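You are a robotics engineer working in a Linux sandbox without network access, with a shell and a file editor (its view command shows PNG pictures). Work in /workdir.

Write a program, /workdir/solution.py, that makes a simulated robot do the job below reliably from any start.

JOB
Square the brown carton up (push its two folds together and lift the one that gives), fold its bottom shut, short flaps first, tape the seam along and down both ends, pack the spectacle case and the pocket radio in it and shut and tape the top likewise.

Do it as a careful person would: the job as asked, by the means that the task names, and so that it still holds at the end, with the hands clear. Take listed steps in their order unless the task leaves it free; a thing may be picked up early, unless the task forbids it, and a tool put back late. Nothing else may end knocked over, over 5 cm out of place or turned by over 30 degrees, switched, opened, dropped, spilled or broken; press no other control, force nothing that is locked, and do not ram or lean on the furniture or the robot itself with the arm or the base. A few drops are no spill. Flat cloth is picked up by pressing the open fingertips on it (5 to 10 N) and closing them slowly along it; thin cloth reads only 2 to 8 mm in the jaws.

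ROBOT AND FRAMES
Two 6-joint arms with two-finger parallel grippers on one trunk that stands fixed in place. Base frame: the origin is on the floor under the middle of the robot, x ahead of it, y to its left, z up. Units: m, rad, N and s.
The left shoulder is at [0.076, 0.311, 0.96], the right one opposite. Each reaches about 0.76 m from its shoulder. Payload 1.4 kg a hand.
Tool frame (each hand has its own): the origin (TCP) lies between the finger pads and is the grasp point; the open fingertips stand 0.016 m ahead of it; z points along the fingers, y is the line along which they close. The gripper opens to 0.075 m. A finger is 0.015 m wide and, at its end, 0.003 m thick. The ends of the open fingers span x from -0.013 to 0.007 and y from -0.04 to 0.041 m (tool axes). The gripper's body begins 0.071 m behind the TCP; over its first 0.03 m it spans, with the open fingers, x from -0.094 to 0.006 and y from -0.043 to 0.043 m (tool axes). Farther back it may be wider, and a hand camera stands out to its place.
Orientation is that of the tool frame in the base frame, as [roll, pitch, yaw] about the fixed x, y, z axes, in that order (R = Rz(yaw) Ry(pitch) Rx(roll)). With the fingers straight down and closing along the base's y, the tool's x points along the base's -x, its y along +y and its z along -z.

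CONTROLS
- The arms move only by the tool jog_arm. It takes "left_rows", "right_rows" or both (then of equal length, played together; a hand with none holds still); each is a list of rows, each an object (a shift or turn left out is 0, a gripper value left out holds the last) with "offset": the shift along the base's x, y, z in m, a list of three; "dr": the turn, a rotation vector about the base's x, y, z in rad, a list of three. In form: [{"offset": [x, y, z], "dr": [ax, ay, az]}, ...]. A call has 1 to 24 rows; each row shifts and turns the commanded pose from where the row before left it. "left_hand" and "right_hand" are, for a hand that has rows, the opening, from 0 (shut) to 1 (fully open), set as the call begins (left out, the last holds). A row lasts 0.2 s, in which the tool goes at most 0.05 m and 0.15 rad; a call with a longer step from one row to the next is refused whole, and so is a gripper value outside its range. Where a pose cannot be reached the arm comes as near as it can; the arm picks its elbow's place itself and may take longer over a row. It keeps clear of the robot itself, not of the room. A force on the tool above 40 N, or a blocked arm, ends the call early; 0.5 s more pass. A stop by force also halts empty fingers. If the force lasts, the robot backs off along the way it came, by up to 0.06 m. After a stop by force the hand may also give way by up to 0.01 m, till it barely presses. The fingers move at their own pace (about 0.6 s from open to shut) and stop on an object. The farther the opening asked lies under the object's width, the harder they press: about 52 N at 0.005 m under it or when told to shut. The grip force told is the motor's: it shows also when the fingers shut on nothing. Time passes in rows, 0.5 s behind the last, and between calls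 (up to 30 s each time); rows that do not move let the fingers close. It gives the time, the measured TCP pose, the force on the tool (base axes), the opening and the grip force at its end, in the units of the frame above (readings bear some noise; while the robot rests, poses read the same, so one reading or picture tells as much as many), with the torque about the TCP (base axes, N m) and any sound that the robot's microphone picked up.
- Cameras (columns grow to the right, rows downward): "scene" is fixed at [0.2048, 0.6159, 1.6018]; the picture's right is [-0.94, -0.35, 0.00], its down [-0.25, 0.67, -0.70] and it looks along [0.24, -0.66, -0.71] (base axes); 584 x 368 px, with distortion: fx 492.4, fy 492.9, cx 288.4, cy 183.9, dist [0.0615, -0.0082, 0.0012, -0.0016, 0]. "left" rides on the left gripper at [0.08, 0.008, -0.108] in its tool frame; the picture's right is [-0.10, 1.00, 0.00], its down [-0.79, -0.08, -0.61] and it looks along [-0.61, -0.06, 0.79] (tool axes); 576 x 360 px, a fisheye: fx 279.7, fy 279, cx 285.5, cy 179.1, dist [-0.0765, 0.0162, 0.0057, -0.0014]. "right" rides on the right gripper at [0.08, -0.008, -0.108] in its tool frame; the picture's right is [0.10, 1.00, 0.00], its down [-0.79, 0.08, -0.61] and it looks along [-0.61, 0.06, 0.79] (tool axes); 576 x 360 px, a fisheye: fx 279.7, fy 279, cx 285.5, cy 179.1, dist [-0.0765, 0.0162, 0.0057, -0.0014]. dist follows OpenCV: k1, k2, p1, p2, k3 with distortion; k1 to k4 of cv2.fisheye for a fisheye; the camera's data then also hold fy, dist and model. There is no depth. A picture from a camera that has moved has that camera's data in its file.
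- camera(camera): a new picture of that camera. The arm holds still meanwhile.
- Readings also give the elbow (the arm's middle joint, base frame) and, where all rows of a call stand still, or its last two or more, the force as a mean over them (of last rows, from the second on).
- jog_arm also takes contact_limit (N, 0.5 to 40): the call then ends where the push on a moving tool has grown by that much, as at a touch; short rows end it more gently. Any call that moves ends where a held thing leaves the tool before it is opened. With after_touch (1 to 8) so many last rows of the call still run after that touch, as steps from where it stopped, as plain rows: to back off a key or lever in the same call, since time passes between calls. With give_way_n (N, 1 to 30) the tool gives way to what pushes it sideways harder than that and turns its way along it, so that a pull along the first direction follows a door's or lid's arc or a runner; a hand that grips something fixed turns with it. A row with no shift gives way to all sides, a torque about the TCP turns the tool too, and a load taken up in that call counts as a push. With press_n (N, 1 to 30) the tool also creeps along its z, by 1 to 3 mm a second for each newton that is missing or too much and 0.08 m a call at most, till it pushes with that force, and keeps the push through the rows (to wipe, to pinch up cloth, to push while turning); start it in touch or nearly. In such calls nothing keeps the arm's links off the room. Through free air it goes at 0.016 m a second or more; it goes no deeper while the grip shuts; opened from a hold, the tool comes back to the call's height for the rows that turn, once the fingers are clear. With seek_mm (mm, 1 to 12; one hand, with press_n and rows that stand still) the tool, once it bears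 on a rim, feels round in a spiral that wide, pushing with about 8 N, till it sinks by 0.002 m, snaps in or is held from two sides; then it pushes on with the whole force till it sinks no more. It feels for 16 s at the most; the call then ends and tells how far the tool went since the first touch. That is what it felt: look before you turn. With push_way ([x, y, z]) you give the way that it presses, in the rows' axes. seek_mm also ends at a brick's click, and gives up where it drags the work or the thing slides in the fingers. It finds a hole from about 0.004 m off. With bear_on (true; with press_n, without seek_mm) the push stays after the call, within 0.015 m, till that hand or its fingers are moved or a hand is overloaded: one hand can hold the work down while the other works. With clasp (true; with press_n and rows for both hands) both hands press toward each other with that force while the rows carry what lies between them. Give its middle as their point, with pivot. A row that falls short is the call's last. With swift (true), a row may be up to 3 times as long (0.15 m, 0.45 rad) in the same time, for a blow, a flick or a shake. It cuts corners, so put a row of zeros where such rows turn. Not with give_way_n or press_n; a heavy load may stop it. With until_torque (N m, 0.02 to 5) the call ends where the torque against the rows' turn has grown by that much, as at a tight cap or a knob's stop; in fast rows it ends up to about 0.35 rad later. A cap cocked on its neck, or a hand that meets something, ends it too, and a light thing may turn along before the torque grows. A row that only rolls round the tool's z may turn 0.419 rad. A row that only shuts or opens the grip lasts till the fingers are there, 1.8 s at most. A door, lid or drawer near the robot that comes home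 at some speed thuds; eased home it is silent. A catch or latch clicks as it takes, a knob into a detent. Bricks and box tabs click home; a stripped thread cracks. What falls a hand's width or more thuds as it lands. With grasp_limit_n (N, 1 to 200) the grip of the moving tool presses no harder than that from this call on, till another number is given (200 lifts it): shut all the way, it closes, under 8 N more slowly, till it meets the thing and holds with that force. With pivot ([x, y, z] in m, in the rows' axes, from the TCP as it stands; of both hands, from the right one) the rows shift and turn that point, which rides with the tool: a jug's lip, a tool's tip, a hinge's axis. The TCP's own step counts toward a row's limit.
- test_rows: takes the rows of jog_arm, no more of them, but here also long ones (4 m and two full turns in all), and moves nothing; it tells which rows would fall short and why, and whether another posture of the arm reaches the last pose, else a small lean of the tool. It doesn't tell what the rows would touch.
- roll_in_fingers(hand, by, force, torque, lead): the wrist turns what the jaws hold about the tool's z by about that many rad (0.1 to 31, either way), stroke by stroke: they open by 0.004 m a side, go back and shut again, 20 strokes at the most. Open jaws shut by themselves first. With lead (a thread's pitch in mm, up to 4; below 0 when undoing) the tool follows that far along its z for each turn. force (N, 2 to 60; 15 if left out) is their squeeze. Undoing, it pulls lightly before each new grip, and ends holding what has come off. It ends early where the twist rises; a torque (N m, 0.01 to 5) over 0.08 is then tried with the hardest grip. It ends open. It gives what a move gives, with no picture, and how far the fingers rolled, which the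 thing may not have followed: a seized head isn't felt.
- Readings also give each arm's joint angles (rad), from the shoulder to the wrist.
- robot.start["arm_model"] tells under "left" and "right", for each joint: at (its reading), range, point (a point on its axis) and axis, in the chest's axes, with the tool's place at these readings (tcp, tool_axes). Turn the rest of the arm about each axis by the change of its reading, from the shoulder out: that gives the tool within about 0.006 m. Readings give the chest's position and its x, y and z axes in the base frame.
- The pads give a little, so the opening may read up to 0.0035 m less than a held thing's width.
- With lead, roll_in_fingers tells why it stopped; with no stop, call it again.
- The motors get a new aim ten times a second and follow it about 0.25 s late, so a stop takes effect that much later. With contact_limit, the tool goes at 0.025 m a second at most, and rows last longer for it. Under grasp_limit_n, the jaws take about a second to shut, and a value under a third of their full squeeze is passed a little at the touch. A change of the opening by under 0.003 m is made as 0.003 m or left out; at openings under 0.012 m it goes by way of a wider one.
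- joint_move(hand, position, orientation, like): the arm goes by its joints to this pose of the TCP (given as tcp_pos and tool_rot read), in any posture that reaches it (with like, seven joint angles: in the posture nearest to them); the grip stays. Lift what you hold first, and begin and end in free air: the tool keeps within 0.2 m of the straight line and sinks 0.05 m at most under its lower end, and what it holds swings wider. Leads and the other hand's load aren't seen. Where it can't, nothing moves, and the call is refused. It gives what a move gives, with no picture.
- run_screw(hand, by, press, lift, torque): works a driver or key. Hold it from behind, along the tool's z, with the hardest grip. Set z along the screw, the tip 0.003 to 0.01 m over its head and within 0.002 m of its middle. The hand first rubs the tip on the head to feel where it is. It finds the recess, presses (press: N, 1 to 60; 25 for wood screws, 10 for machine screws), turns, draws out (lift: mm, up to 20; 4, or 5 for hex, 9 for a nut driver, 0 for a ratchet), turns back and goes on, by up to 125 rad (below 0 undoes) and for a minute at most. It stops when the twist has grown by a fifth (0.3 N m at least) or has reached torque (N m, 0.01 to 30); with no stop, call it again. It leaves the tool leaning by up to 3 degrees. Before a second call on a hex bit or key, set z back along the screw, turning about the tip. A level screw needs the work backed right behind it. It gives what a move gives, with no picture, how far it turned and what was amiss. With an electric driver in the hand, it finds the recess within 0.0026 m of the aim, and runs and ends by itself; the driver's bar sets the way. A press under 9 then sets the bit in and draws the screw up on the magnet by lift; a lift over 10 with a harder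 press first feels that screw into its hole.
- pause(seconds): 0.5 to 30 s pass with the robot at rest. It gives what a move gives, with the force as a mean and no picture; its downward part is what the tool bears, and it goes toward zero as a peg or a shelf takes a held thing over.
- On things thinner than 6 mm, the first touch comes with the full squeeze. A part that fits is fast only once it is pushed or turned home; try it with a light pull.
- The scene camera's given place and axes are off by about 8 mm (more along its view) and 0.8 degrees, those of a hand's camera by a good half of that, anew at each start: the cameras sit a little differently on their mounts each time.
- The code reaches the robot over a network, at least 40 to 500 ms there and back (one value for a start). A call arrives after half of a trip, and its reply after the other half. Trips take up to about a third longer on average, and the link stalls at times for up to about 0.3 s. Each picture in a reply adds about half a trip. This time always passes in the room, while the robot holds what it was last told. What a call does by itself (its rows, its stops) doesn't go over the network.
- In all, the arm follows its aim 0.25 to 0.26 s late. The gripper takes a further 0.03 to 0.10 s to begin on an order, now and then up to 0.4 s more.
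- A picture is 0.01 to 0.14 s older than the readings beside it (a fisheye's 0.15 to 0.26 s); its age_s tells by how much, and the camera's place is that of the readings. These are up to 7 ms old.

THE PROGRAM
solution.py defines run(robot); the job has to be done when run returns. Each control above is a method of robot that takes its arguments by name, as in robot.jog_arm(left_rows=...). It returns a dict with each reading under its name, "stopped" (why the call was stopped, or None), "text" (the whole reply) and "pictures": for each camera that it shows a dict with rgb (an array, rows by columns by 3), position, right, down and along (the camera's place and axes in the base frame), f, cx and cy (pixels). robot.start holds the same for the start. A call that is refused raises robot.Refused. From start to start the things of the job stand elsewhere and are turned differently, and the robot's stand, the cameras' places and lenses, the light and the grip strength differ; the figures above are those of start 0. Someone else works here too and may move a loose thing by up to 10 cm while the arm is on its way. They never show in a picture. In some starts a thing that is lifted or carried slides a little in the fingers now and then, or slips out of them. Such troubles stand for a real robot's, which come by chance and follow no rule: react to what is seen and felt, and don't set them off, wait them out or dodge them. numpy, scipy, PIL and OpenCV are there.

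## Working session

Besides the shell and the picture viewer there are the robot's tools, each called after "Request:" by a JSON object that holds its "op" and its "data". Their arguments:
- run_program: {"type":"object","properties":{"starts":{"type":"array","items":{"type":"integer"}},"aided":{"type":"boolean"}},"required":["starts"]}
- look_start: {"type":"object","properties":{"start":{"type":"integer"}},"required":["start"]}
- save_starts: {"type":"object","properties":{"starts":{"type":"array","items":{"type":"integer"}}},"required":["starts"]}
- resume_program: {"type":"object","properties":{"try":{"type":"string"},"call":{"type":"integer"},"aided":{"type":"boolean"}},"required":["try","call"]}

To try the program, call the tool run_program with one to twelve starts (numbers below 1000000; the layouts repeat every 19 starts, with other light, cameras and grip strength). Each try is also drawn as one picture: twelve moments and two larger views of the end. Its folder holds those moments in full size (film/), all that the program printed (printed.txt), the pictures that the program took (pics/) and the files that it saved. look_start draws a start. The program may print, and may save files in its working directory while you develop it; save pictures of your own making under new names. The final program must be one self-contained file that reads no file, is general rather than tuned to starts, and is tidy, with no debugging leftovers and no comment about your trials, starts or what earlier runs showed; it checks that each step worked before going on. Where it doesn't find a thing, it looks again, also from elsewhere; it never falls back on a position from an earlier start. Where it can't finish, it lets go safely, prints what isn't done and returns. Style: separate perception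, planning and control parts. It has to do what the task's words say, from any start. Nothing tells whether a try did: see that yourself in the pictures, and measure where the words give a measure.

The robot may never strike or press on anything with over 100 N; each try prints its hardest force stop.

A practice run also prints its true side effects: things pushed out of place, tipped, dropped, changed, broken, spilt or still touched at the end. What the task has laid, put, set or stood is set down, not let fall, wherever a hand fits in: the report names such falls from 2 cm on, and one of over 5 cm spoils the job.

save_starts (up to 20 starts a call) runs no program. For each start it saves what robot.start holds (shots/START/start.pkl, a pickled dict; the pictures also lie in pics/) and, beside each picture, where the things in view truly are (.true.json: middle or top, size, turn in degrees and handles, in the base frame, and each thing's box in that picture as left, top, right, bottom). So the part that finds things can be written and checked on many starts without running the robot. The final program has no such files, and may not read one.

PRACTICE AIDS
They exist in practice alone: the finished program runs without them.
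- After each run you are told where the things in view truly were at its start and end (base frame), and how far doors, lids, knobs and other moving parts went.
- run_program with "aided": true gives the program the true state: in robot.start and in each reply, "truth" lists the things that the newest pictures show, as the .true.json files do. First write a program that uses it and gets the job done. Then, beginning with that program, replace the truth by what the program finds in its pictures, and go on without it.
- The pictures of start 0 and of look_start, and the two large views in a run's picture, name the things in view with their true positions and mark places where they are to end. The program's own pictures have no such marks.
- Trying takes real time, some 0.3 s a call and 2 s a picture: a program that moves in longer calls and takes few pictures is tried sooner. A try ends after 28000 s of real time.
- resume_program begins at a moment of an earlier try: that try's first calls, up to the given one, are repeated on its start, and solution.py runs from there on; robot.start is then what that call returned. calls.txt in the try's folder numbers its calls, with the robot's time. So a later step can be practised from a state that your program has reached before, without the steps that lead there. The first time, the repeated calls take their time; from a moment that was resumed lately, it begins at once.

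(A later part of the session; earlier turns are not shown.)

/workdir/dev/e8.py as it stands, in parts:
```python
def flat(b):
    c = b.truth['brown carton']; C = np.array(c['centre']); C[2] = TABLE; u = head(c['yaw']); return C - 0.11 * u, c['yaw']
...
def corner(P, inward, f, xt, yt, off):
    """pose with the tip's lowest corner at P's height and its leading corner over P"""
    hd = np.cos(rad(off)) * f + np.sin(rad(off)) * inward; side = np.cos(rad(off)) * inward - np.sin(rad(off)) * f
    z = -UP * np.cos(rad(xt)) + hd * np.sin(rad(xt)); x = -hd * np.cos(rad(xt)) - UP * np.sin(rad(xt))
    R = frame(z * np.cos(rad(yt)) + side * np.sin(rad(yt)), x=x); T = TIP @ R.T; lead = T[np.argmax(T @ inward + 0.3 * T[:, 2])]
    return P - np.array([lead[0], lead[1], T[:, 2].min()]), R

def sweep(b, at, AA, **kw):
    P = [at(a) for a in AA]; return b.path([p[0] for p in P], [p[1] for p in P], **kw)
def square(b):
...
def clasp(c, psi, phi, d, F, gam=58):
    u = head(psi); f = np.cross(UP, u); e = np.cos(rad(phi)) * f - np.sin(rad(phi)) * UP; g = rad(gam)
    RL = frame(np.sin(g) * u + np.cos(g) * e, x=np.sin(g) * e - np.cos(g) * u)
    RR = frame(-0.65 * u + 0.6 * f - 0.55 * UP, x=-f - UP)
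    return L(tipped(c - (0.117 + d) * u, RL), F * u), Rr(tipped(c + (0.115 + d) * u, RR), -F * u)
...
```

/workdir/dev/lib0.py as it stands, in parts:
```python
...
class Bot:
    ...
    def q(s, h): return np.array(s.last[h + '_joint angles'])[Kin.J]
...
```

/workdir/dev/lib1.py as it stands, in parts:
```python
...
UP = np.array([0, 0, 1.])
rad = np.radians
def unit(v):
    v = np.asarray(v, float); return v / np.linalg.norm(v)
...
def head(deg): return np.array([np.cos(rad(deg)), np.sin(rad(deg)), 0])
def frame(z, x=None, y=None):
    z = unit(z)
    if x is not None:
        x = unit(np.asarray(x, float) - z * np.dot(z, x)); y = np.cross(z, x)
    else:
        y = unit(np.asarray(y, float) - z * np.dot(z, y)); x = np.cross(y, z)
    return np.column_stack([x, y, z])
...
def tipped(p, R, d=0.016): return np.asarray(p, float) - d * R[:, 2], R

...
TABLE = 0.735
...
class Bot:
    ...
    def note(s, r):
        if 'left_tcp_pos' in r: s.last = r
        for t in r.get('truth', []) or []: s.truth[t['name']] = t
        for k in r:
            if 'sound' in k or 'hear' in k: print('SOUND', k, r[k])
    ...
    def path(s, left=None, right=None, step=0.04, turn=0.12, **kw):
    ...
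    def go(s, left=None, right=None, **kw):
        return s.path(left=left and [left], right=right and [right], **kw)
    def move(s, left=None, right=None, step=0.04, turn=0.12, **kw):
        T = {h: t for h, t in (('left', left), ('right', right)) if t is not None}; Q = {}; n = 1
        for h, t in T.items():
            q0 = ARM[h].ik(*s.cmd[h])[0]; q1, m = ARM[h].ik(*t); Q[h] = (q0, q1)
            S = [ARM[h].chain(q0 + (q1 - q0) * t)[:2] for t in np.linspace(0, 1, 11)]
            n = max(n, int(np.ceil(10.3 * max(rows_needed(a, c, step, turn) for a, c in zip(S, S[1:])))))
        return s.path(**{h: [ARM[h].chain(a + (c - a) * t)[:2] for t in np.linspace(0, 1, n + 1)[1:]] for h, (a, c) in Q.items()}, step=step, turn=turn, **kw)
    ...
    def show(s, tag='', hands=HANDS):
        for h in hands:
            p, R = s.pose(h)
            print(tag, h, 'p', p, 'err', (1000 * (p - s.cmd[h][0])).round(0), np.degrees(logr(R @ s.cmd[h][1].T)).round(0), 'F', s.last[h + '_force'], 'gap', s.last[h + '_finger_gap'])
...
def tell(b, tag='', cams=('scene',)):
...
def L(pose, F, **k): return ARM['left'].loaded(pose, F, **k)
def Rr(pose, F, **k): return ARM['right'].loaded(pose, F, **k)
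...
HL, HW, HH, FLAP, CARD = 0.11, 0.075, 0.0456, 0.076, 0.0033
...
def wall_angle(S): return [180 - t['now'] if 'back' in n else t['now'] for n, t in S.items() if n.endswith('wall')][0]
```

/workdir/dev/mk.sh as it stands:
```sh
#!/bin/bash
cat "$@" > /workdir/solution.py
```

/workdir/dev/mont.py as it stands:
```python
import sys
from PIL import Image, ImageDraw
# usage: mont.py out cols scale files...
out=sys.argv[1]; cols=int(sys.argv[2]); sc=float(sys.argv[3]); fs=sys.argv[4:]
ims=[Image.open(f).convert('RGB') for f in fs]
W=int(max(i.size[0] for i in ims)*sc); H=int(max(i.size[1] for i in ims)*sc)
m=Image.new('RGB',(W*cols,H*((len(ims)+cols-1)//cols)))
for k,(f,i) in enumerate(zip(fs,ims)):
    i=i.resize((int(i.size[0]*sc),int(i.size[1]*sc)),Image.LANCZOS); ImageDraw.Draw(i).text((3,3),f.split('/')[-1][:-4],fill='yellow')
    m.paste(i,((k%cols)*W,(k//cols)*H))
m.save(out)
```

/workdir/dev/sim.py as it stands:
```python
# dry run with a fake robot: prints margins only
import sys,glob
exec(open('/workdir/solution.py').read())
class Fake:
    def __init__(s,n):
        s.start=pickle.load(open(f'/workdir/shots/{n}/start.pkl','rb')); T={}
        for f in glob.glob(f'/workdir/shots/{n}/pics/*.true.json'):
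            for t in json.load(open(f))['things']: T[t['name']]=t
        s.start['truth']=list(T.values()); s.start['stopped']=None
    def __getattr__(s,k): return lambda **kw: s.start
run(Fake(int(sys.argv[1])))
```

View /workdir/pics/m.png

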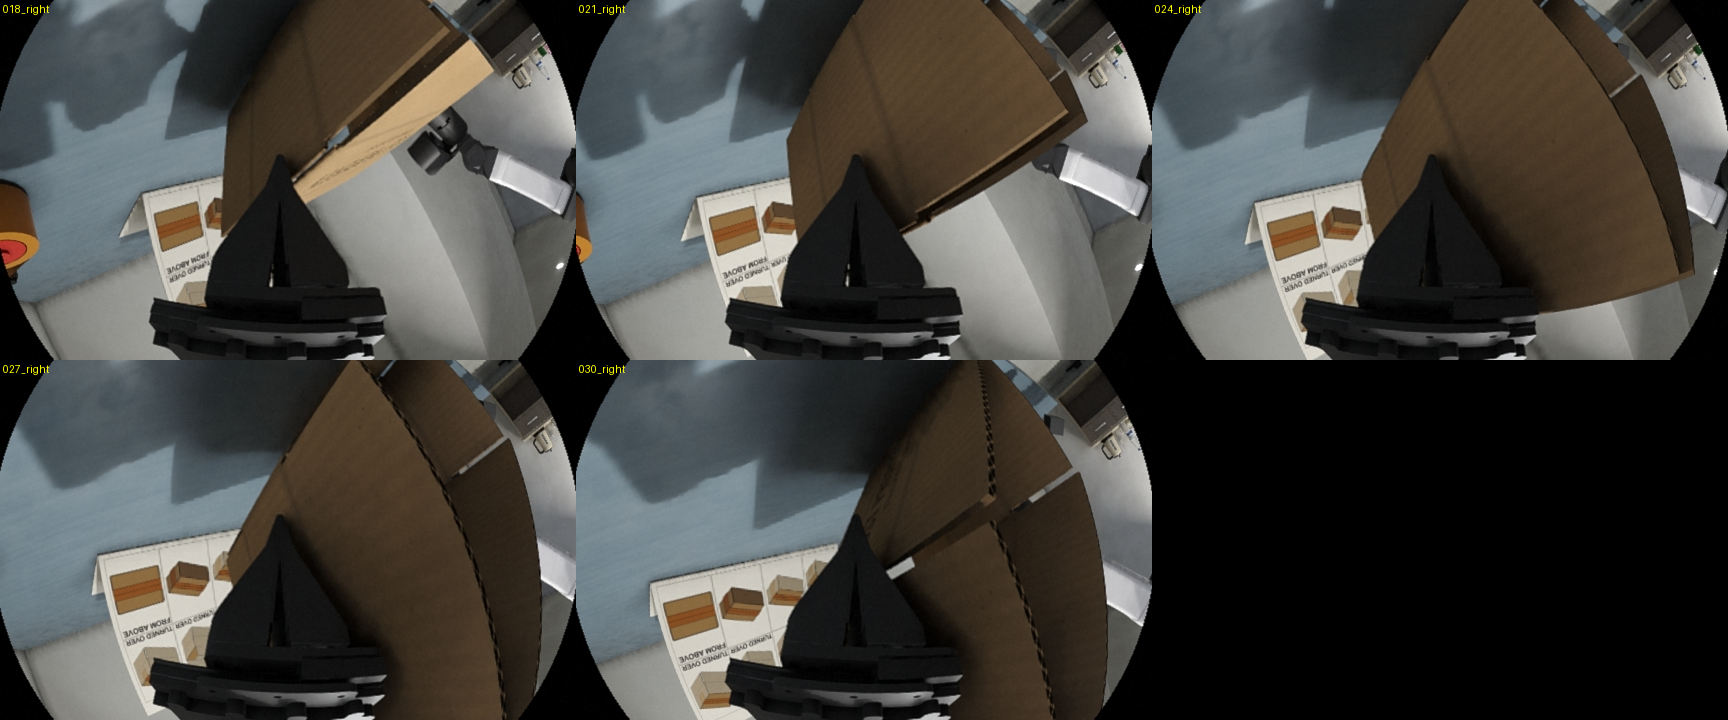

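```bash
cd /workdir; ls runs/016_start11; for r in 016 017 014; do echo == $r; cut -c1-220 runs/${r}_start11/printed.txt | head -20; done; cat dev/e6.py | sed -n 1,44p | cut -c1-260
```

```text
calls.txt
film
film.png
pics
printed.txt
solution.py
== 016
[off] t=11 c=[0.46, -0.043, 0.737] yaw=-88.0 tilt=0 lw=2 kbf=0 lbf=0 kw=178 fbf=0 ltf=0 ktf=0 ftf=0 F [0.5, -0.6, -1.0] [-0.9, -0.6, -1.3]
[14] t=22 c=[0.46, -0.043, 0.737] yaw=-88.0 tilt=0 lw=13 lbf=0 kw=167 ltf=0 kbf=0 fbf=0 ftf=0 ktf=0 F [-1.2, 16.0, 1.0] [1.4, -16.0, 1.3]
[45] t=26 c=[0.462, -0.043, 0.737] yaw=-91.0 tilt=0 lw=46 lbf=0 kw=134 ltf=0 fbf=0 kbf=0 ktf=0 ftf=0 F [-0.2, 4.1, 2.4] [-2.0, -1.9, 0.7]
 left p [0.4429 0.0749 0.7515] err [ 1. 13.  0.] [3. 1. 1.] F [-0.2, 4.1, 2.4] gap 0.0
 right p [ 0.4447 -0.267   0.8473] err [  7. -14.  -4.] [-3. -1. -1.] F [-2.0, -1.9, 0.7] gap 0.0
[in] t=29 c=[0.467, -0.043, 0.738] yaw=-88.0 tilt=0 lw=58 lbf=0 ltf=0 kw=122 fbf=0 kbf=0 ftf=0 ktf=0 rw=58 rbf=-0 rtf=-0 F [-0.2, 1.8, 1.9] [-0.6, -1.8, 0.9]
[75] t=33 c=[0.463, -0.035, 0.783] yaw=-90.0 tilt=25 rw=40 lw=40 rbf=-0 lbf=0 rtf=-0 kw=140 ltf=0 kbf=0 fbf=0 ktf=0 ftf=0 F [0.3, 1.6, 3.6] [1.0, -1.5, -0.6]
[106] t=36 c=[0.466, -0.016, 0.813] yaw=-88.0 tilt=43 lw=28 rw=28 lbf=0 kw=152 rbf=-0 kbf=0 ltf=0 fbf=0 rtf=-0 ktf=0 ftf=0 F [-1.0, 2.4, 2.1] [0.8, -0.2, 0.1]
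 left p [0.443  0.077  0.7506] err [2. 4. 5.] [1. 0. 1.] F [-1.0, 2.4, 2.1] gap 0.0
 right p [ 0.4487 -0.1176  0.8709] err [ 3. -2.  4.] [ 0. -1. -0.] F [0.8, -0.2, 0.1] gap 0.0422
[done] t=41 c=[0.47, 0.004, 0.786] yaw=-92.0 tilt=27 rw=27 lw=27 lbf=0 rbf=-0 rtf=-0 kw=153 fbf=0 ltf=0 kbf=0 ktf=0 ftf=0 F [1.8, -0.1, 0.8] [-3.1, 0.0, -1.5]
[clasped] t=50 c=[0.476, 0.063, 0.737] yaw=-93.0 tilt=0 kw=166 lw=14 rw=14 kbf=0 lbf=1 rbf=-0 fbf=-0 ktf=0 ltf=-0 rtf=-0 ftf=0 F [-1.9, 0.0, 0.5] [-0.9, -1.2, 1.8]
[turned] t=60 c=[0.476, 0.063, 0.737] yaw=-93.0 tilt=0 kbf=0 kw=166 rbf=-0 rw=14 rtf=-0 fbf=-0 ktf=0 lbf=1 lw=14 ftf=0 ltf=-0 F [0.5, -0.1, 0.3] [0.1, -0.6, 0.5]
 left p [ 0.4074 -0.0331  0.9021] err [ 0. -1.  3.] [ 0. -0.  0.] F [0.5, -0.1, 0.3] gap 0.0599
 right p [ 0.4817 -0.2292  0.8929] err [1. 1. 2.] [-0. -0. -0.] F [0.1, -0.6, 0.5] gap 0.0
[set] t=64 c=[0.476, 0.063, 0.737] yaw=-93.0 tilt=0 kbf=0 fbf=-0 lbf=1 kw=166 rbf=-0 lw=14 rw=14 rtf=-0 ktf=0 ltf=-0 ftf=0 F [1.2, -0.7, -1.3] [-2.2, 2.2, -0.5]
== 017
[off] t=11 c=[0.46, -0.043, 0.737] yaw=-88.0 tilt=0 lw=2 kbf=0 lbf=0 kw=178 fbf=0 ltf=0 ktf=0 ftf=0 F [0.5, -0.6, -1.0] [-0.9, -0.6, -1.3]
[14] t=22 c=[0.46, -0.043, 0.737] yaw=-88.0 tilt=0 lw=13 lbf=0 kw=167 ltf=0 kbf=0 fbf=0 ftf=0 ktf=0 F [-2.7, 16.8, 1.6] [0.6, -16.3, 1.1]
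[45] t=26 c=[0.464, -0.044, 0.737] yaw=-91.0 tilt=0 lw=46 lbf=0 kw=134 ltf=0 fbf=0 kbf=0 ktf=0 ftf=0 F [-1.2, 4.4, 2.4] [1.6, -3.7, 0.0]
 left p [0.4433 0.0746 0.7516] err [ 2. 13.  0.] [3. 0. 1.] F [-1.2, 4.4, 2.4] gap 0.0
 right p [ 0.4447 -0.2672  0.847 ] err [  7. -14.  -4.] [-3. -1. -1.] F [1.6, -3.7, 0.0] gap 0.0
[57] t=28 c=[0.462, -0.045, 0.737] yaw=-92.0 tilt=0 lw=60 lbf=0 kw=120 ltf=0 fbf=0 kbf=0 ktf=0 ftf=0 F [-0.5, 3.7, 2.0] [2.0, -2.9, 0.2]
[released] t=32 c=[0.467, -0.043, 0.737] yaw=-90.0 tilt=0 lw=18 lbf=0 kw=162 ltf=0 kbf=0 fbf=0 ktf=0 ftf=0 F [-3.4, 0.8, -0.4] [-2.3, 0.5, -0.2]
choose left margin 0.81 clear 1.02 z [ 0.74 -0.2  -0.64] x [ 0.26  0.97 -0.  ]
STOP None  as far as the arm can: row 20 (row 20: the arm would meet the robot's body; short by 0.005 m and 0.035 rad)"]
STOP None ed as far as the arm can: row 6 (row 6: the arm would meet the robot's body; short by 0.007 m and 0.017 rad)"]
[held] t=42 c=[0.465, -0.066, 0.737] yaw=-84.0 tilt=0 fbf=-0 lbf=0 kbf=0 kw=178 lw=2 ktf=0 ltf=0 ftf=0 F [-2.9, 0.1, 7.0] [0.9, -0.2, -0.1]
[75] t=46 c=[0.465, -0.066, 0.737] yaw=-84.0 tilt=0 fbf=-0 lbf=0 lw=2 kw=178 kbf=0 ktf=0 ltf=0 ftf=0 F [-2.9, 1.4, 9.9] [-0.9, 0.0, 0.1]
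[100] t=49 c=[0.465, -0.066, 0.737] yaw=-84.0 tilt=0 fbf=-0 lbf=0 lw=2 kw=178 kbf=0 ktf=0 ftf=0 ltf=0 F [-1.7, 1.6, 9.8] [2.0, 0.3, 0.4]
[back] t=52 c=[0.465, -0.066, 0.737] yaw=-84.0 tilt=0 fbf=-0 lbf=0 lw=2 kw=178 kbf=0 ktf=0 ltf=0 ftf=0 F [-2.0, 2.9, 8.8] [0.4, 0.5, -0.1]
[108] t=55 c=[0.465, -0.066, 0.737] yaw=-84.0 tilt=0 fbf=-0 lbf=0 lw=2 kbf=0 kw=178 ftf=0 ltf=0 ktf=0 F [-2.8, 0.9, 9.5] [-0.9, 0.0, 0.4]
 left p [ 0.3486 -0.0821  0.7571] err [-0.  0. -0.] [-0. -0. -0.] F [-2.8, 0.9, 9.5] gap 0.0
 right p [ 0.4413 -0.1209  0.867 ] err [-2. -2. -3.] [ 0.  1. -0.] F [-0.9, 0.0, 0.4] gap 0.0
[back] t=57 c=[0.465, -0.066, 0.737] yaw=-84.0 tilt=0 fbf=-0 lbf=0 lw=2 kw=178 kbf=0 ktf=0 ltf=0 ftf=0 F [-3.0, 1.9, 9.8] [-1.7, 0.4, -1.0]
STOP None ched as far as the arm can: row 1 (row 1: the arm would meet the robot's body; short by 0.016 m and 0.0 rad)"]
STOP None ched as far as the arm can: row 1 (row 1: the arm would meet the robot's body; short by 0.041 m and 0.0 rad)"]
== 014
[off] t=11 c=[0.468, -0.043, 0.737] yaw=-88.0 tilt=0 lw=2 kbf=0 kw=178 lbf=0 fbf=0 ltf=0 ktf=0 ftf=0 F [0.6, -0.8, -1.0] [0.2, -0.5, -0.9]
(0, 45, 0) (28, 15, 30) [2.0, 8.6] rest 2.0
(0, 45, 0) (20, 25, 15) [2.0, 2.0, 10.4] rest 2.0
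(0, 45, 0) (25, 10, 50) [2.0, 8.2] rest 2.0
STOP stopped in row 6 (left hand): the force on the tool passed its limit at 40 N (the readings []
(0, 45, 0) (12, 28, 20) [6.3] rest 2.0
(0, 45, 0) (22, 0, 65) [2.0, 2.0, 9.8] rest 2.0
(5, 33, 10) (28, 15, 30) [2.0, 7.3] rest 2.0
(5, 33, 10) (20, 25, 15) [2.0, 2.0, 8.4] rest 2.0
(5, 33, 10) (25, 10, 50) [2.0, 7.1] rest 2.0
(5, 33, 10) (12, 28, 20) [2.0, 2.0, 2.0] rest 2.0
(5, 33, 10) (22, 0, 65) [2.0, 2.0, 7.3] rest 2.0
def flat(b):
    c = b.truth['brown carton']; C = np.array(c['centre']); C[2] = TABLE; u = head(c['yaw']); return C - 0.11 * u, c['yaw']
def drag(b, A1, y1):
    A0, y0 = flat(b)
    RL, RR = tool(-35, 25), tool(0, 25)
    def at(t, z, F):
        A = A0 + (A1 - A0) * t; u = head(y0 + (y1 - y0) * t)
        return L(tipped(A + 0.06 * u + z * UP, RL), -F * UP), Rr(tipped(A + 0.30 * u + z * UP, RR), -F * UP)
    b.move(*at(0, 0.06, 0), left_hand=0, right_hand=0); b.go(*at(0, 0.01, 6), step=0.015)
    P = [at(t, 0.01, 6) for t in np.linspace(0, 1, 10)]; b.path([p[0] for p in P], [p[1] for p in P])
    b.go(*at(1, 0.06, 0), step=0.02); tell(b, 'off')

def angle(b):
    r = b.r.camera(camera='scene'); b.note(r)
    a = [180 - t['now'] if 'back' in t['name'] else t['now'] for t in r['truth'] if t['name'].endswith('wall')]
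    return a[0] if a else -1

TIP = np.array([[x, y, 0.016] for x in (-0.013, 0.007) for y in (-0.003, 0.003)])
def corner(P, inward, f, xt, yt, off):
    """pose with the tip's lowest corner at P's height and its leading corner over P"""
    hd = np.cos(rad(off)) * f + np.sin(rad(off)) * inward; side = np.cos(rad(off)) * inward - np.sin(rad(off)) * f
    z = -UP * np.cos(rad(xt)) + hd * np.sin(rad(xt)); x = -hd * np.cos(rad(xt)) - UP * np.sin(rad(xt))
    R = frame(z * np.cos(rad(yt)) + side * np.sin(rad(yt)), x=x); T = TIP @ R.T; lead = T[np.argmax(T @ inward + 0.3 * T[:, 2])]
    return P - np.array([lead[0], lead[1], T[:, 2].min()]), R
def attempt(b, lv, rv):
    A, yaw = flat(b); u = head(yaw); f = np.cross(UP, u); C = A + 0.37 * u
    def Lp(d, z): return corner(A - d * u + z * UP, u, f, *lv)
    def Rp(d, z): return corner(C + d * u + z * UP, -u, f, *rv)
    b.move(Lp(0.018, 0.03), Rp(0.018, 0.03), left_hand=0, right_hand=0)
    b.go(L(Lp(0.018, 0), -3 * UP), Rr(Rp(0.018, 0), -3 * UP), step=0.012)
    b.go(L(Lp(0.0, 0), 6 * u - 3 * UP), Rr(Rp(0.0, 0), -6 * u - 3 * UP), step=0.008)
    o = []
    for F in (11, 16, 23):
        b.go(L(Lp(0.0, 0), F * u - 3 * UP), Rr(Rp(0.0, 0.015), -F * u), step=0.01); a = angle(b); o.append(a)
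        if a > 5: break
    b.go(L(Lp(0.0, 0), 2 * u - 2 * UP), Rr(Rp(0.0, 0.0), -2 * u - 3 * UP), step=0.012)
    b.go(Lp(0.018, 0.01), Rp(0.018, 0.01), step=0.02); print(lv, rv, o, 'rest', angle(b))
def run(robot):
    b = Bot(robot)
    A, y = flat(b); M = A + 0.185 * head(y); M[0] = 0.44; M[1] += 0.015
    drag(b, M - 0.185 * head(-90), -90)
    for lv in ((0, 45, 0), (5, 33, 10)):
        for rv in ((28, 15, 30), (20, 25, 15), (25, 10, 50), (12, 28, 20), (22, 0, 65)):
            attempt(b, lv, rv)
```

```bash
cd /workdir; sed -n '/^def square/,/^def clasp/p' runs/016_start11/solution.py | cut -c1-240; ls runs/016_start11/pics | grep png
```

```text
def square(b):
    A, yaw = flat(b); u = head(yaw); f = np.cross(UP, u); B = A + 0.22 * u
    def fold(a): return B + 0.15 * (np.cos(rad(a)) * u + np.sin(rad(a)) * UP)
    def Lp(d, z, a=0): return corner(A - d * u + z * UP, u, f, 5, np.interp(a, [20, 90], [33, 42]), 10)
    def Rp(d, z, a=0):
        t = np.clip((a - 15) / 30, 0, 1)
        return corner(fold(a) + d * u + (z - 0.005 * min(1, a / 10)) * UP, -u, f, 28 + 4 * t, 15 + 27 * t, 30 * (1 - t))
    b.move(Lp(0.018, 0.03), Rp(0.018, 0.03), left_hand=0, right_hand=0)
    b.go(L(Lp(0.018, 0), -3 * UP), Rr(Rp(0.018, 0), -3 * UP), step=0.012)
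    b.go(L(Lp(0.0, 0), 6 * u - 3 * UP), Rr(Rp(0.0, 0), -6 * u - 3 * UP), step=0.008)
    def at(a):
        F = np.interp(a, [0, 12, 25, 45], [20, 20, 11, 6])
        return L(Lp(0, 0, a), F * u - 3 * UP), Rr(Rp(0, 0.002, a), F * unit(A + 0.08 * u - fold(a)))
    b.go(*at(2), step=0.01); sweep(b, at, np.linspace(2, 14, 8)); tell(b, '14'); sweep(b, at, np.linspace(16, 45, 14)); tell(b, '45'); b.show()
    RV = frame(-u - UP + 0.75 * f, y=UP - u)
    def vee(a, back=0, F=3):
        C = fold(a) + 0.004 * UP; d = unit(-u - UP); depth = np.interp(a, [45, 70, 90, 110], [0.03, 0.028, 0.02, 0.014])
        return L(Lp(0, 0, a), 4 * u - 3 * UP), Rr(tipped(C + d * (depth - back), RV), F * unit(B - 0.05 * u - C))
    b.go(*vee(45, 0.012), right_hand=0.042 / 0.075, step=0.006); b.go(*vee(45), step=0.01); tell(b, 'in', ('scene', 'right'))
    sweep(b, vee, np.linspace(47, 75, 10)); tell(b, '75')
    sweep(b, vee, np.linspace(77, 106, 10)); tell(b, '106', ('scene', 'right')); b.show()
    sweep(b, lambda a: vee(a, 0, 1), np.linspace(102, 88, 5)); b.go(Lp(0.03, 0.02, 90), vee(88, 0.06, 0)[1], step=0.012); tell(b, 'done')
def clasp(c, psi, phi, d, F, gam=58):
000_left.png
000_right.png
000_scene.png
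006_scene.png
013_scene.png
015_scene.png
018_scene.png
019_right.png
021_scene.png
023_scene.png
024_right.png
027_scene.png
032_scene.png
036_scene.png
039_scene.png
```

```bash
cd /workdir; python dev/mont.py pics/m.png 2 1.3 runs/016_start11/pics/0{19_right,24_right,18_scene,21_scene}.png
```

```text
(no output)
```

View /workdir/pics/m.png

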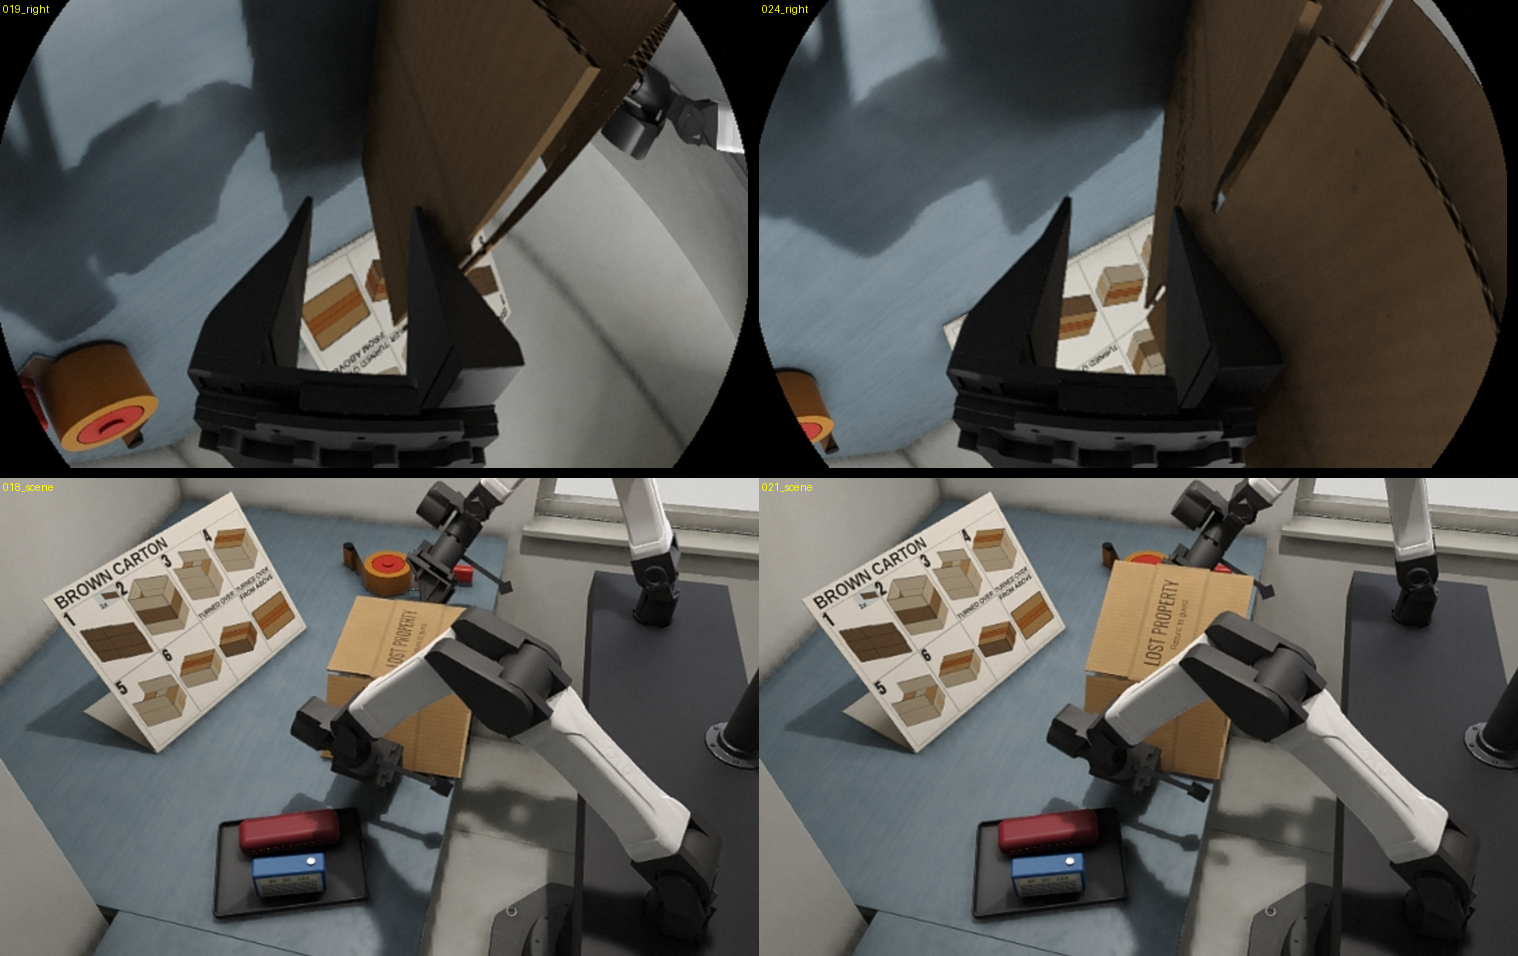

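```bash
cd /workdir/dev; python - <<'E'
s=open('e8.py').read()
i=s.index('def square(b):'); j=s.index('def clasp(')
new='''def square(b, top=125):
    A, yaw = flat(b); u = head(yaw); f = np.cross(UP, u); B = A + 0.22 * u
    def fold(a): return B + 0.15 * (np.cos(rad(a)) * u + np.sin(rad(a)) * UP)
    def Lp(d, z, a=0): return corner(A - d * u + z * UP, u, f, 5, np.interp(a, [20, 90], [33, 42]), 10)
    def Rp(d, z, a=0):
        t = np.clip((a - 15) / 30, 0, 1)
        return corner(fold(a) + d * u + (z - 0.005 * min(1, a / 10)) * UP, -u, f, 28 + 4 * t, 15 + 27 * t, 30 * (1 - t))
    b.move(Lp(0.018, 0.03), Rp(0.018, 0.03), left_hand=0, right_hand=0)
    b.go(L(Lp(0.018, 0), -3 * UP), Rr(Rp(0.018, 0), -3 * UP), step=0.012)
    b.go(L(Lp(0.0, 0), 6 * u - 3 * UP), Rr(Rp(0.0, 0), -6 * u - 3 * UP), step=0.008)
    def at(a):
        F = np.interp(a, [0, 12, 25, 45], [20, 20, 11, 6])
        return L(Lp(0, 0, a), F * u - 3 * UP), Rr(Rp(0, 0.002, a), F * unit(A + 0.08 * u - fold(a)))
    b.go(*at(2), step=0.01); sweep(b, at, np.linspace(2, 14, 8)); sweep(b, at, np.linspace(16, 45, 14)); tell(b, '45')
    sweep(b, lambda a: (L(Lp(0, 0, 30), 2 * u - 3 * UP), Rp(0.004 + 0.02 * (45 - a) / 30, 0.002, a)), np.linspace(42, 14, 8))
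    RV = frame(-u - UP + 0.75 * f, y=UP - u); g = 0.055; h = g * 0.707
    def mid(low): return tipped(low + (UP - u) * h / 2 + 0.004 * UP, RV)
    def vee(a):
        z = max(0.006, 0.15 * np.sin(rad(a)) + 0.0066 - h - 0.004); zt = max(0.15 * np.sin(rad(a)), h)
        return B + u * max(0.15 * np.cos(rad(a)) - h, (z - CARD) / np.tan(rad(a)) + CARD / np.sin(rad(a))) + z * UP
    p0 = fold(14) * [1, 1, 0] + TABLE * UP + 0.018 * u
    b.go(right=Rp(0.035, 0.045, 14), step=0.02)
    b.go(right=mid(p0 + 0.06 * UP), right_hand=g / 0.075, step=0.015); tell(b, 'rest')
    b.go(right=mid(p0 + 0.008 * UP), step=0.012); tell(b, 'over', ('scene', 'right'))
    def at2(a):
        F = np.interp(a, [14, 45, 90, 125], [7, 4, 3, 0]); V = np.interp(a, [30, 70, 90], [1, 3, 5])
        return L(Lp(np.interp(a, [90, 125], [0, 0.07]), 0, a), max(0, F + 1) * u - 3 * UP), Rr(mid(vee(a)), -F * u - V * UP)
    b.go(*at2(14), step=0.01); tell(b, '14', ('scene', 'right'))
    for a0, a1 in ((16, 45), (48, 70), (73, 90), (93, 110), (113, top)):
        sweep(b, at2, np.linspace(a0, a1, 8)); tell(b, str(a1), ('scene', 'right') if a1 in (70, 110) else ('scene',))
    b.show()
    b.path(right=[Rr(mid(vee(a)), -2 * UP) for a in np.linspace(top - 3, 88, 10)]); tell(b, 'back')
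    b.go(Lp(0.09, 0.05, 90), mid(vee(88) + 0.04 * u + 0.05 * UP), step=0.015); tell(b, 'rel'); b.note(b.r.pause(seconds=10)); tell(b, '10s')
'''
open('e9.py','w').write(s[:i]+new+s[j:])
E
./mk.sh lib1.py e9.py; python sim.py 11 | grep -a -i -E "margin|error"
```

```text
(no output)
```

Request:
{"op": "run_program", "data": {"starts": [11], "aided": true}}

```text
start 11: the program ran to its end; ended at 70 s after 40 calls; force stops 0; side effects: none; picture: runs/019_start11/film.png
truly, at the start (base frame, m): brown carton middle [0.494, -0.051, 0.737], turned -87.0 degrees; spectacle case middle [0.577, 0.24, 0.757], turned 114.0 degrees; brown carton inside top [0.455, -0.053, 0.813], turned -87.0 degrees; pocket radio middle [0.546, 0.316, 0.77], turned -160.0 degrees; brown carton back bottom flap middle [0.418, -0.205, 0.746], turned to 0.0 degrees (shut 90.0, open 0.0); red tape gun middle [0.56, -0.484, 0.764], turned 4.0 degrees; brown carton back wall middle [0.502, -0.201, 0.746], turned to 178.0 degrees (shut 90.0, open 0.0); brown carton back top flap middle [0.586, -0.197, 0.746], turned to 0.0 degrees (shut 90.0, open 0.0)
truly, at the end (base frame, m): brown carton middle [0.465, 0.04, 0.737], turned -88.0 degrees; spectacle case middle [0.579, 0.245, 0.757], turned 111.0 degrees; brown carton inside top [0.425, 0.039, 0.813], turned -88.0 degrees; pocket radio middle [0.546, 0.316, 0.77], turned -160.0 degrees; brown carton left wall middle [0.464, 0.076, 0.751], turned to 7.8 degrees (shut 90.0, open 0.0); brown carton left bottom flap middle [0.384, 0.074, 0.751], turned to -0.0 degrees (shut 90.0, open 0.0); brown carton left top flap middle [0.544, 0.079, 0.751], turned to -0.0 degrees (shut 90.0, open 0.0); brown carton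 front bottom flap middle [0.381, 0.038, 0.737], turned to 0.1 degrees (shut 90.0, open 0.0); lost property tray middle [0.562, 0.277, 0.742], turned 112.0 degrees; brown carton front top flap middle [0.549, 0.043, 0.737], turned to 0.6 degrees (shut 90.0, open 0.0); brown carton back wall middle [0.469, -0.108, 0.761], turned to 172.2 degrees (shut 90.0, open 0.0); brown carton right wall middle [0.47, -0.144, 0.747], turned to 7.8 degrees (shut 90.0, open 0.0); brown carton right bottom flap middle [0.39, -0.146, 0.747], turned to 0.6 degrees (shut 90.0, open 0.0); brown carton back bottom flap middle [0.385, -0.11, 0.761], turned to 0.0 degrees (shut 90.0, open 0.0); brown carton back top flap middle [0.553, -0.106, 0.761], turned to 0.0 degrees (shut 90.0, open 0.0); red tape gun middle [0.56, -0.484, 0.764], turned 4.0 degrees
truly, parts that move: brown carton back bottom flap turns from 90 (shut) to 0 (open) degrees: 0 at the start, 0 to 0 on the way, 0 at the end; brown carton back wall turns from 90 (shut) to 0 (open) degrees: 178 at the start, 134 to 178 on the way, 172.2 at the end; brown carton back top flap turns from 90 (shut) to 0 (open) degrees: 0 at the start, 0 to 0 on the way, 0 at the end; brown carton left wall turns from 90 (shut) to 0 (open) degrees: 2 at the start, 2 to 46 on the way, 7.8 at the end; brown carton left bottom flap turns from 90 (shut) to 0 (open) degrees: 0 at the start, 0 to 0 on the way, -0 at the end; brown carton left top flap turns from 90 (shut) to 0 (open) degrees: 0 at the start, 0 to 0 on the way, -0 at the end; brown carton front bottom flap turns from 90 (shut) to 0 (open) degrees: 0 at the start, 0 to 0.1 on the way, 0.1 at the end; brown carton front top flap turns from 90 (shut) to 0 (open) degrees: 0 at the start,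 0 to 0.8 on the way, 0.6 at the end
[off] t=11 c=[0.457, -0.042, 0.737] yaw=-88.0 tilt=0 lw=2 kbf=0 kw=178 lbf=0 fbf=0 ltf=0 ktf=0 ftf=0 F [0.9, -0.8, -0.8] [0.1, -0.6, -0.7]
[45] t=26 c=[0.461, -0.043, 0.737] yaw=-91.0 tilt=0 lw=46 lbf=0 kw=134 ltf=0 fbf=0 kbf=0 ktf=0 ftf=0 F [-1.6, 4.5, 2.1] [1.5, -3.5, -0.3]
[rest] t=33 c=[0.463, -0.042, 0.737] yaw=-90.0 tilt=0 lw=11 lbf=-0 kw=169 ltf=0 fbf=-0 kbf=0 ktf=0 ftf=0 F [-0.9, 0.8, 2.3] [1.4, -0.4, -0.2]
[over] t=35 c=[0.463, -0.042, 0.737] yaw=-90.0 tilt=0 lw=11 lbf=-0 kw=169 ltf=0 fbf=-0 kbf=0 ktf=0 ftf=0 rw=11 rbf=-0 rtf=-0 F [-0.7, 1.0, 3.3] [-0.5, 0.6, 0.0]
[14] t=38 c=[0.464, -0.044, 0.737] yaw=-88.0 tilt=0 rw=18 kw=162 rbf=-0 lw=18 kbf=0 rtf=-0 lbf=-0 ktf=0 ltf=0 fbf=0 ftf=0 F [-2.4, 6.0, 1.1] [2.4, -10.1, 0.7]
[45] t=41 c=[0.464, -0.041, 0.741] yaw=-87.0 tilt=2 rw=40 kw=140 rbf=-0 lw=40 kbf=0 lbf=0 ktf=0 ltf=0 fbf=0 ftf=0 F [-4.9, 4.2, 4.7] [2.0, -3.5, 0.4]
[70] t=44 c=[0.466, -0.036, 0.75] yaw=-87.0 tilt=7 rw=41 kw=139 lw=41 rbf=-0 kbf=0 lbf=0 ktf=0 ltf=0 fbf=0 ftf=0 F [-0.2, 4.8, 2.5] [1.3, -8.3, 1.9]
[90] t=47 c=[0.473, -0.027, 0.756] yaw=-84.0 tilt=10 rw=42 kw=138 lw=42 rbf=-0 kbf=0 lbf=0 ktf=0 ltf=0 fbf=0 ftf=0 F [-4.8, 7.4, 5.8] [-0.9, -14.2, 6.6]
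[110] t=50 c=[0.478, 0.01, 0.755] yaw=-83.0 tilt=9 rw=42 kw=138 lw=42 rbf=-0 kbf=0 lbf=0 ktf=0 ltf=0 fbf=0 ftf=0 rtf=-0 F [-1.1, 2.6, 5.0] [1.6, -11.6, 6.8]
[125] t=53 c=[0.477, 0.041, 0.751] yaw=-83.0 tilt=7 rw=41 kw=139 rbf=1 lw=41 kbf=0 lbf=0 rtf=-0 ktf=0 ltf=0 fbf=0 ftf=1 F [0.5, 4.1, 4.8] [-1.2, -11.6, 7.4]
 left p [0.4432 0.1582 0.7494] err [7. 4. 9.] [-1. -1.  1.] F [0.5, 4.1, 4.8] gap 0.0
 right p [ 0.4829 -0.1217  0.8636] err [ 48. -23.  35.] [  1. -10.  -5.] F [-1.2, -11.6, 7.4] gap 0.0566
STOP stopped in row 7 (right hand): the held thing left the tool; the commanded pose is now the []
[back] t=56 c=[0.465, 0.041, 0.761] yaw=-89.0 tilt=13 rw=26 kw=154 rbf=1 lw=26 kbf=0 lbf=0 rtf=-0 ktf=0 ltf=0 fbf=0 ftf=1 F [-1.3, 0.7, -0.1] [-0.1, -0.1, -0.3]
[rel] t=58 c=[0.465, 0.04, 0.737] yaw=-88.0 tilt=0 lw=8 lbf=-0 ltf=-0 fbf=0 ftf=1 kw=172 rw=8 rbf=1 kbf=0 rtf=-0 ktf=0 F [-0.1, -0.2, -1.5] [-0.5, 0.1, -0.5]
[10s] t=70 c=[0.465, 0.04, 0.737] yaw=-88.0 tilt=0 lw=8 lbf=-0 ltf=-0 fbf=0 ftf=1 kw=172 rw=8 rbf=1 kbf=0 rtf=-0 ktf=0 F [-0.2, 1.0, -0.4] [0.1, 0.6, -0.5]
```

```bash
cd /workdir/dev; python - <<'E'
s=open('e9.py').read()
i=s.index('    RV = frame(-u - UP'); j=s.index('def clasp(')
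new='''    def ramp(a, out=0, up=0):
        t = rad(np.interp(a, [12, 95, 125], [28, 0, -5])); R = frame(-UP * np.cos(t) - u * np.sin(t) + 0.3 * f, x=u)
        return fold(a) + (out + 0.002) * u + (0.0066 + up) * UP - R @ np.array([-0.031, 0, -0.001]), R
    b.go(right=Rp(0.035, 0.03, 14), step=0.02)
    b.move(right=ramp(12, 0.025, 0.01)); b.go(right=ramp(12, 0.02), step=0.01); tell(b, 'rest', ('scene', 'right'))
    def at2(a):
        F = np.interp(a, [12, 45, 90, 110, 125], [8, 4, 3, 1, 0]); V = np.interp(a, [12, 30, 70, 90, 125], [0, 1, 3, 5, 5])
        return L(Lp(np.interp(a, [95, 125], [0, 0.07]), 0, a), (F + 1) * u - 3 * UP), Rr(ramp(a), -F * u - V * UP)
    b.go(*at2(12), step=0.01); tell(b, '12')
    for a0, a1 in ((14, 45), (48, 70), (73, 90), (93, 110), (113, top)):
        sweep(b, at2, np.linspace(a0, a1, 8)); tell(b, str(a1), ('scene', 'right') if a1 in (70, 110) else ('scene',))
    b.show()
    b.path(right=[Rr(ramp(a), -1 * UP) for a in np.linspace(top - 3, 88, 10)]); tell(b, 'back')
    b.go(Lp(0.09, 0.05, 90), ramp(88, 0.04, 0.04), step=0.015); tell(b, 'rel'); b.note(b.r.pause(seconds=10)); tell(b, '10s')
'''
open('e9.py','w').write(s[:i]+new+s[j:])
E
./mk.sh lib1.py e9.py; python sim.py 11 | grep -a -i -E "margin|error"
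```

```text
(no output)
```

Request:
{"op": "run_program", "data": {"starts": [11], "aided": true}}

```text
start 11: the program ran to its end; ended at 68 s after 38 calls; force stops 0; side effects: none; picture: runs/020_start11/film.png
truly, at the start (base frame, m): brown carton middle [0.494, -0.051, 0.737], turned -87.0 degrees; spectacle case middle [0.577, 0.24, 0.757], turned 114.0 degrees; brown carton inside top [0.455, -0.053, 0.813], turned -87.0 degrees; pocket radio middle [0.546, 0.316, 0.77], turned -160.0 degrees; brown carton back bottom flap middle [0.418, -0.205, 0.746], turned to 0.0 degrees (shut 90.0, open 0.0); red tape gun middle [0.56, -0.484, 0.764], turned 4.0 degrees; brown carton back wall middle [0.502, -0.201, 0.746], turned to 178.0 degrees (shut 90.0, open 0.0); brown carton back top flap middle [0.586, -0.197, 0.746], turned to 0.0 degrees (shut 90.0, open 0.0)
truly, at the end (base frame, m): brown carton middle [0.463, -0.031, 0.737], turned -90.0 degrees; spectacle case middle [0.577, 0.241, 0.757], turned 113.0 degrees; brown carton inside top [0.424, -0.031, 0.813], turned -90.0 degrees; pocket radio middle [0.546, 0.316, 0.77], turned -160.0 degrees; brown carton left wall middle [0.463, 0.049, 0.807], turned to 64.9 degrees (shut 90.0, open 0.0); brown carton left bottom flap middle [0.383, 0.049, 0.807], turned to 0.0 degrees (shut 90.0, open 0.0); brown carton right wall middle [0.464, -0.174, 0.806], turned to 64.9 degrees (shut 90.0, open 0.0); brown carton back wall middle [0.463, -0.094, 0.876], turned to 115.1 degrees (shut 90.0, open 0.0); brown carton right bottom flap middle [0.384, -0.174, 0.806], turned to -0.0 degrees (shut 90.0, open 0.0); brown carton right top flap middle [0.543, -0.174, 0.806],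 turned to -0.0 degrees (shut 90.0, open 0.0); brown carton left top flap middle [0.543, 0.049, 0.807], turned to 0.2 degrees (shut 90.0, open 0.0); brown carton back bottom flap middle [0.38, -0.094, 0.876], turned to 0.0 degrees (shut 90.0, open 0.0); brown carton back top flap middle [0.547, -0.094, 0.876], turned to 0.0 degrees (shut 90.0, open 0.0); lost property tray middle [0.562, 0.277, 0.742], turned 112.0 degrees; brown carton front bottom flap middle [0.379, -0.031, 0.737], turned to 0.0 degrees (shut 90.0, open 0.0); brown carton front top flap middle [0.547, -0.031, 0.737], turned to 0.0 degrees (shut 90.0, open 0.0)
truly, parts that move: brown carton back bottom flap turns from 90 (shut) to 0 (open) degrees: 0 at the start, 0 to 0 on the way, 0 at the end; brown carton back wall turns from 90 (shut) to 0 (open) degrees: 178 at the start, 56.2 to 178 on the way, 115.1 at the end; brown carton back top flap turns from 90 (shut) to 0 (open) degrees: 0 at the start, 0 to 0 on the way, 0 at the end; brown carton left wall turns from 90 (shut) to 0 (open) degrees: 2 at the start, 2 to 123.8 on the way, 64.9 at the end; brown carton left bottom flap turns from 90 (shut) to 0 (open) degrees: 0 at the start, 0 to 0 on the way, 0 at the end; brown carton left top flap turns from 90 (shut) to 0 (open) degrees: 0 at the start, 0 to 0.2 on the way, 0.2 at the end; brown carton front bottom flap turns from 90 (shut) to 0 (open) degrees: 0 at the start, 0 to 0 on the way, 0 at the end; brown carton front top flap turns from 90 (shut) to 0 (open) degrees: 0 at the start, 0 to 0 on the way, 0 at the end
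[off] t=11 c=[0.458, -0.043, 0.737] yaw=-89.0 tilt=0 lw=2 kbf=0 kw=178 lbf=0 fbf=0 ltf=0 ktf=0 ftf=0 F [-0.6, 0.1, -1.1] [0.3, -0.5, -0.8]
[45] t=26 c=[0.464, -0.044, 0.737] yaw=-93.0 tilt=0 lw=46 lbf=0 kw=134 ltf=0 fbf=0 kbf=0 ktf=0 ftf=0 F [-0.1, 5.1, 1.8] [-0.2, -3.4, 0.3]
[rest] t=34 c=[0.466, -0.043, 0.737] yaw=-91.0 tilt=0 lw=11 lbf=-0 ltf=0 fbf=0 kw=169 ftf=0 ktf=0 kbf=0 rw=11 rtf=-0 rbf=-0 F [-1.2, 1.5, 3.3] [0.5, -0.6, 0.1]
[12] t=37 c=[0.463, -0.049, 0.737] yaw=-89.0 tilt=0 lw=13 rw=13 lbf=-0 rbf=-0 rtf=-0 ltf=0 kw=167 fbf=0 kbf=0 ktf=0 ftf=0 F [3.8, 4.6, 1.6] [1.9, -8.1, 2.1]
[45] t=40 c=[0.462, -0.048, 0.737] yaw=-90.0 tilt=0 lw=43 rw=43 lbf=0 rbf=-0 rtf=-0 ltf=0 kw=137 fbf=0 kbf=0 ktf=0 ftf=0 F [0.6, 1.1, 0.9] [1.1, -3.5, -0.1]
[70] t=42 c=[0.462, -0.048, 0.737] yaw=-90.0 tilt=0 lw=68 rw=68 lbf=0 rbf=-0 rtf=-0 ltf=0 kw=112 fbf=0 kbf=0 ktf=0 ftf=0 F [-0.5, 1.5, 2.3] [-1.5, -4.1, 2.3]
[90] t=46 c=[0.462, -0.048, 0.738] yaw=-90.0 tilt=1 lw=91 rw=91 lbf=0 rbf=-0 rtf=-0 ltf=0 kw=89 fbf=0 kbf=0 ktf=0 ftf=0 F [-0.3, 0.5, 1.5] [-3.9, -3.1, 2.9]
[110] t=48 c=[0.462, -0.046, 0.737] yaw=-90.0 tilt=0 lw=110 rw=110 lbf=0 rbf=-0 rtf=-0 ltf=0 kw=70 kbf=0 ktf=0 fbf=0 ftf=0 F [0.5, -1.1, 2.1] [-1.8, -1.5, 2.6]
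[125] t=51 c=[0.461, -0.041, 0.737] yaw=-90.0 tilt=0 rw=124 lw=124 lbf=0 rbf=-0 rtf=-0 ltf=0 kw=56 fbf=0 kbf=0 ftf=0 ktf=0 F [1.7, -1.6, 1.4] [-2.5, -1.8, 1.9]
 left p [0.4436 0.1415 0.7496] err [  3. -12.   9.] [-2. -0. -0.] F [1.7, -1.6, 1.4] gap 0.0
 right p [ 0.4528 -0.0994  0.8571] err [6. 2. 9.] [ 1. -2.  0.] F [-2.5, -1.8, 1.9] gap 0.0
[back] t=55 c=[0.463, -0.031, 0.737] yaw=-90.0 tilt=0 rw=80 lw=80 rbf=-0 lbf=0 rtf=-0 kw=100 ltf=0 kbf=0 ktf=0 fbf=0 ftf=0 F [-0.3, -1.4, 1.7] [1.2, 1.0, 0.0]
[rel] t=57 c=[0.463, -0.031, 0.737] yaw=-90.0 tilt=0 lw=65 lbf=0 rw=65 kw=115 rbf=-0 rtf=-0 ltf=0 kbf=0 ktf=0 fbf=0 ftf=0 F [-0.8, 1.0, -0.4] [-0.5, -0.3, -0.1]
[10s] t=68 c=[0.463, -0.031, 0.737] yaw=-90.0 tilt=0 lw=65 lbf=0 rw=65 kw=115 rbf=-0 rtf=-0 ltf=0 kbf=0 ktf=0 fbf=0 ftf=0 F [0.7, 0.0, -0.4] [0.9, 0.9, -0.5]
```

```bash
cd /workdir/dev
python - <<'E'
s=open('e9.py').read()
i=s.index('def run(robot)')
new='''def overbend(b, a0, top, slide=0):
    A, yaw = flat(b); u = head(yaw); f = np.cross(UP, u); B = A + 0.22 * u
    def fold(a): return B + 0.15 * (np.cos(rad(a)) * u + np.sin(rad(a)) * UP)
    def Lp(d, z): return corner(A - d * u + z * UP, u, f, 5, 42, 10)
    def ramp(a, out=0, up=0):
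        t = rad(np.interp(a, [12, 95, 125], [28, 0, -5])); R = frame(-UP * np.cos(t) - u * np.sin(t) + 0.3 * f, x=u)
        return fold(a) + (out + 0.002) * u + (0.0066 + up) * UP - R @ np.array([-0.031, 0, -0.001]), R
    if slide:
        b.go(Lp(0.02, 0.005), ramp(a0, 0.02, 0.02)); b.go(L(Lp(0, 0), 2 * u - 2 * UP), Rr(ramp(a0), -2 * u - 1 * UP), step=0.01)
        P = []
        for t in np.linspace(0, 1, 15):
            a = a0 + (95 - a0) * min(1, t * 2); p, q = L(Lp(0, 0), 3 * u - 2 * UP), Rr(ramp(a), -2 * u - 2 * UP)
            P.append(((p[0] + u * slide * t, p[1]), (q[0] + u * slide * t, q[1])))
        b.path([p[0] for p in P], [p[1] for p in P]); A = A + slide * u; B = B + slide * u; tell(b, 'slid'); a0 = 95
        b.go(left=Lp(0.10, 0.08)); b.go(left=Lp(0.16, 0.18))
    else:
        b.go(right=ramp(a0, 0.02, 0.02)); b.go(right=ramp(a0), step=0.01)
    b.path(right=[Rr(ramp(a), -np.interp(a, [90, 120], [2, 0]) * u - 5 * UP) for a in np.linspace(a0, top, 16)]); tell(b, f'top {top}')
    b.path(right=[Rr(ramp(a), -1 * UP) for a in np.linspace(top, 110, 10)] + [ramp(a, (110 - a) * 0.0005, (110 - a) * 0.0005) for a in np.linspace(106, 66, 10)]); S = tell(b, 'rest')
    return wall_angle(S)
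def run(robot):
    b = Bot(robot); tell(b)
    a = overbend(b, 65, 140, 0.11)
    a = overbend(b, a, 150)
    a = overbend(b, a, 160)
    a = overbend(b, a, 168)
    b.note(b.r.pause(seconds=20)); tell(b, '20s')
'''
open('e10.py','w').write(s[:i]+new)
E
./mk.sh lib1.py e10.py; python sim.py 11 | grep -a -i -E "margin|error"
```

```text
(no output)
```

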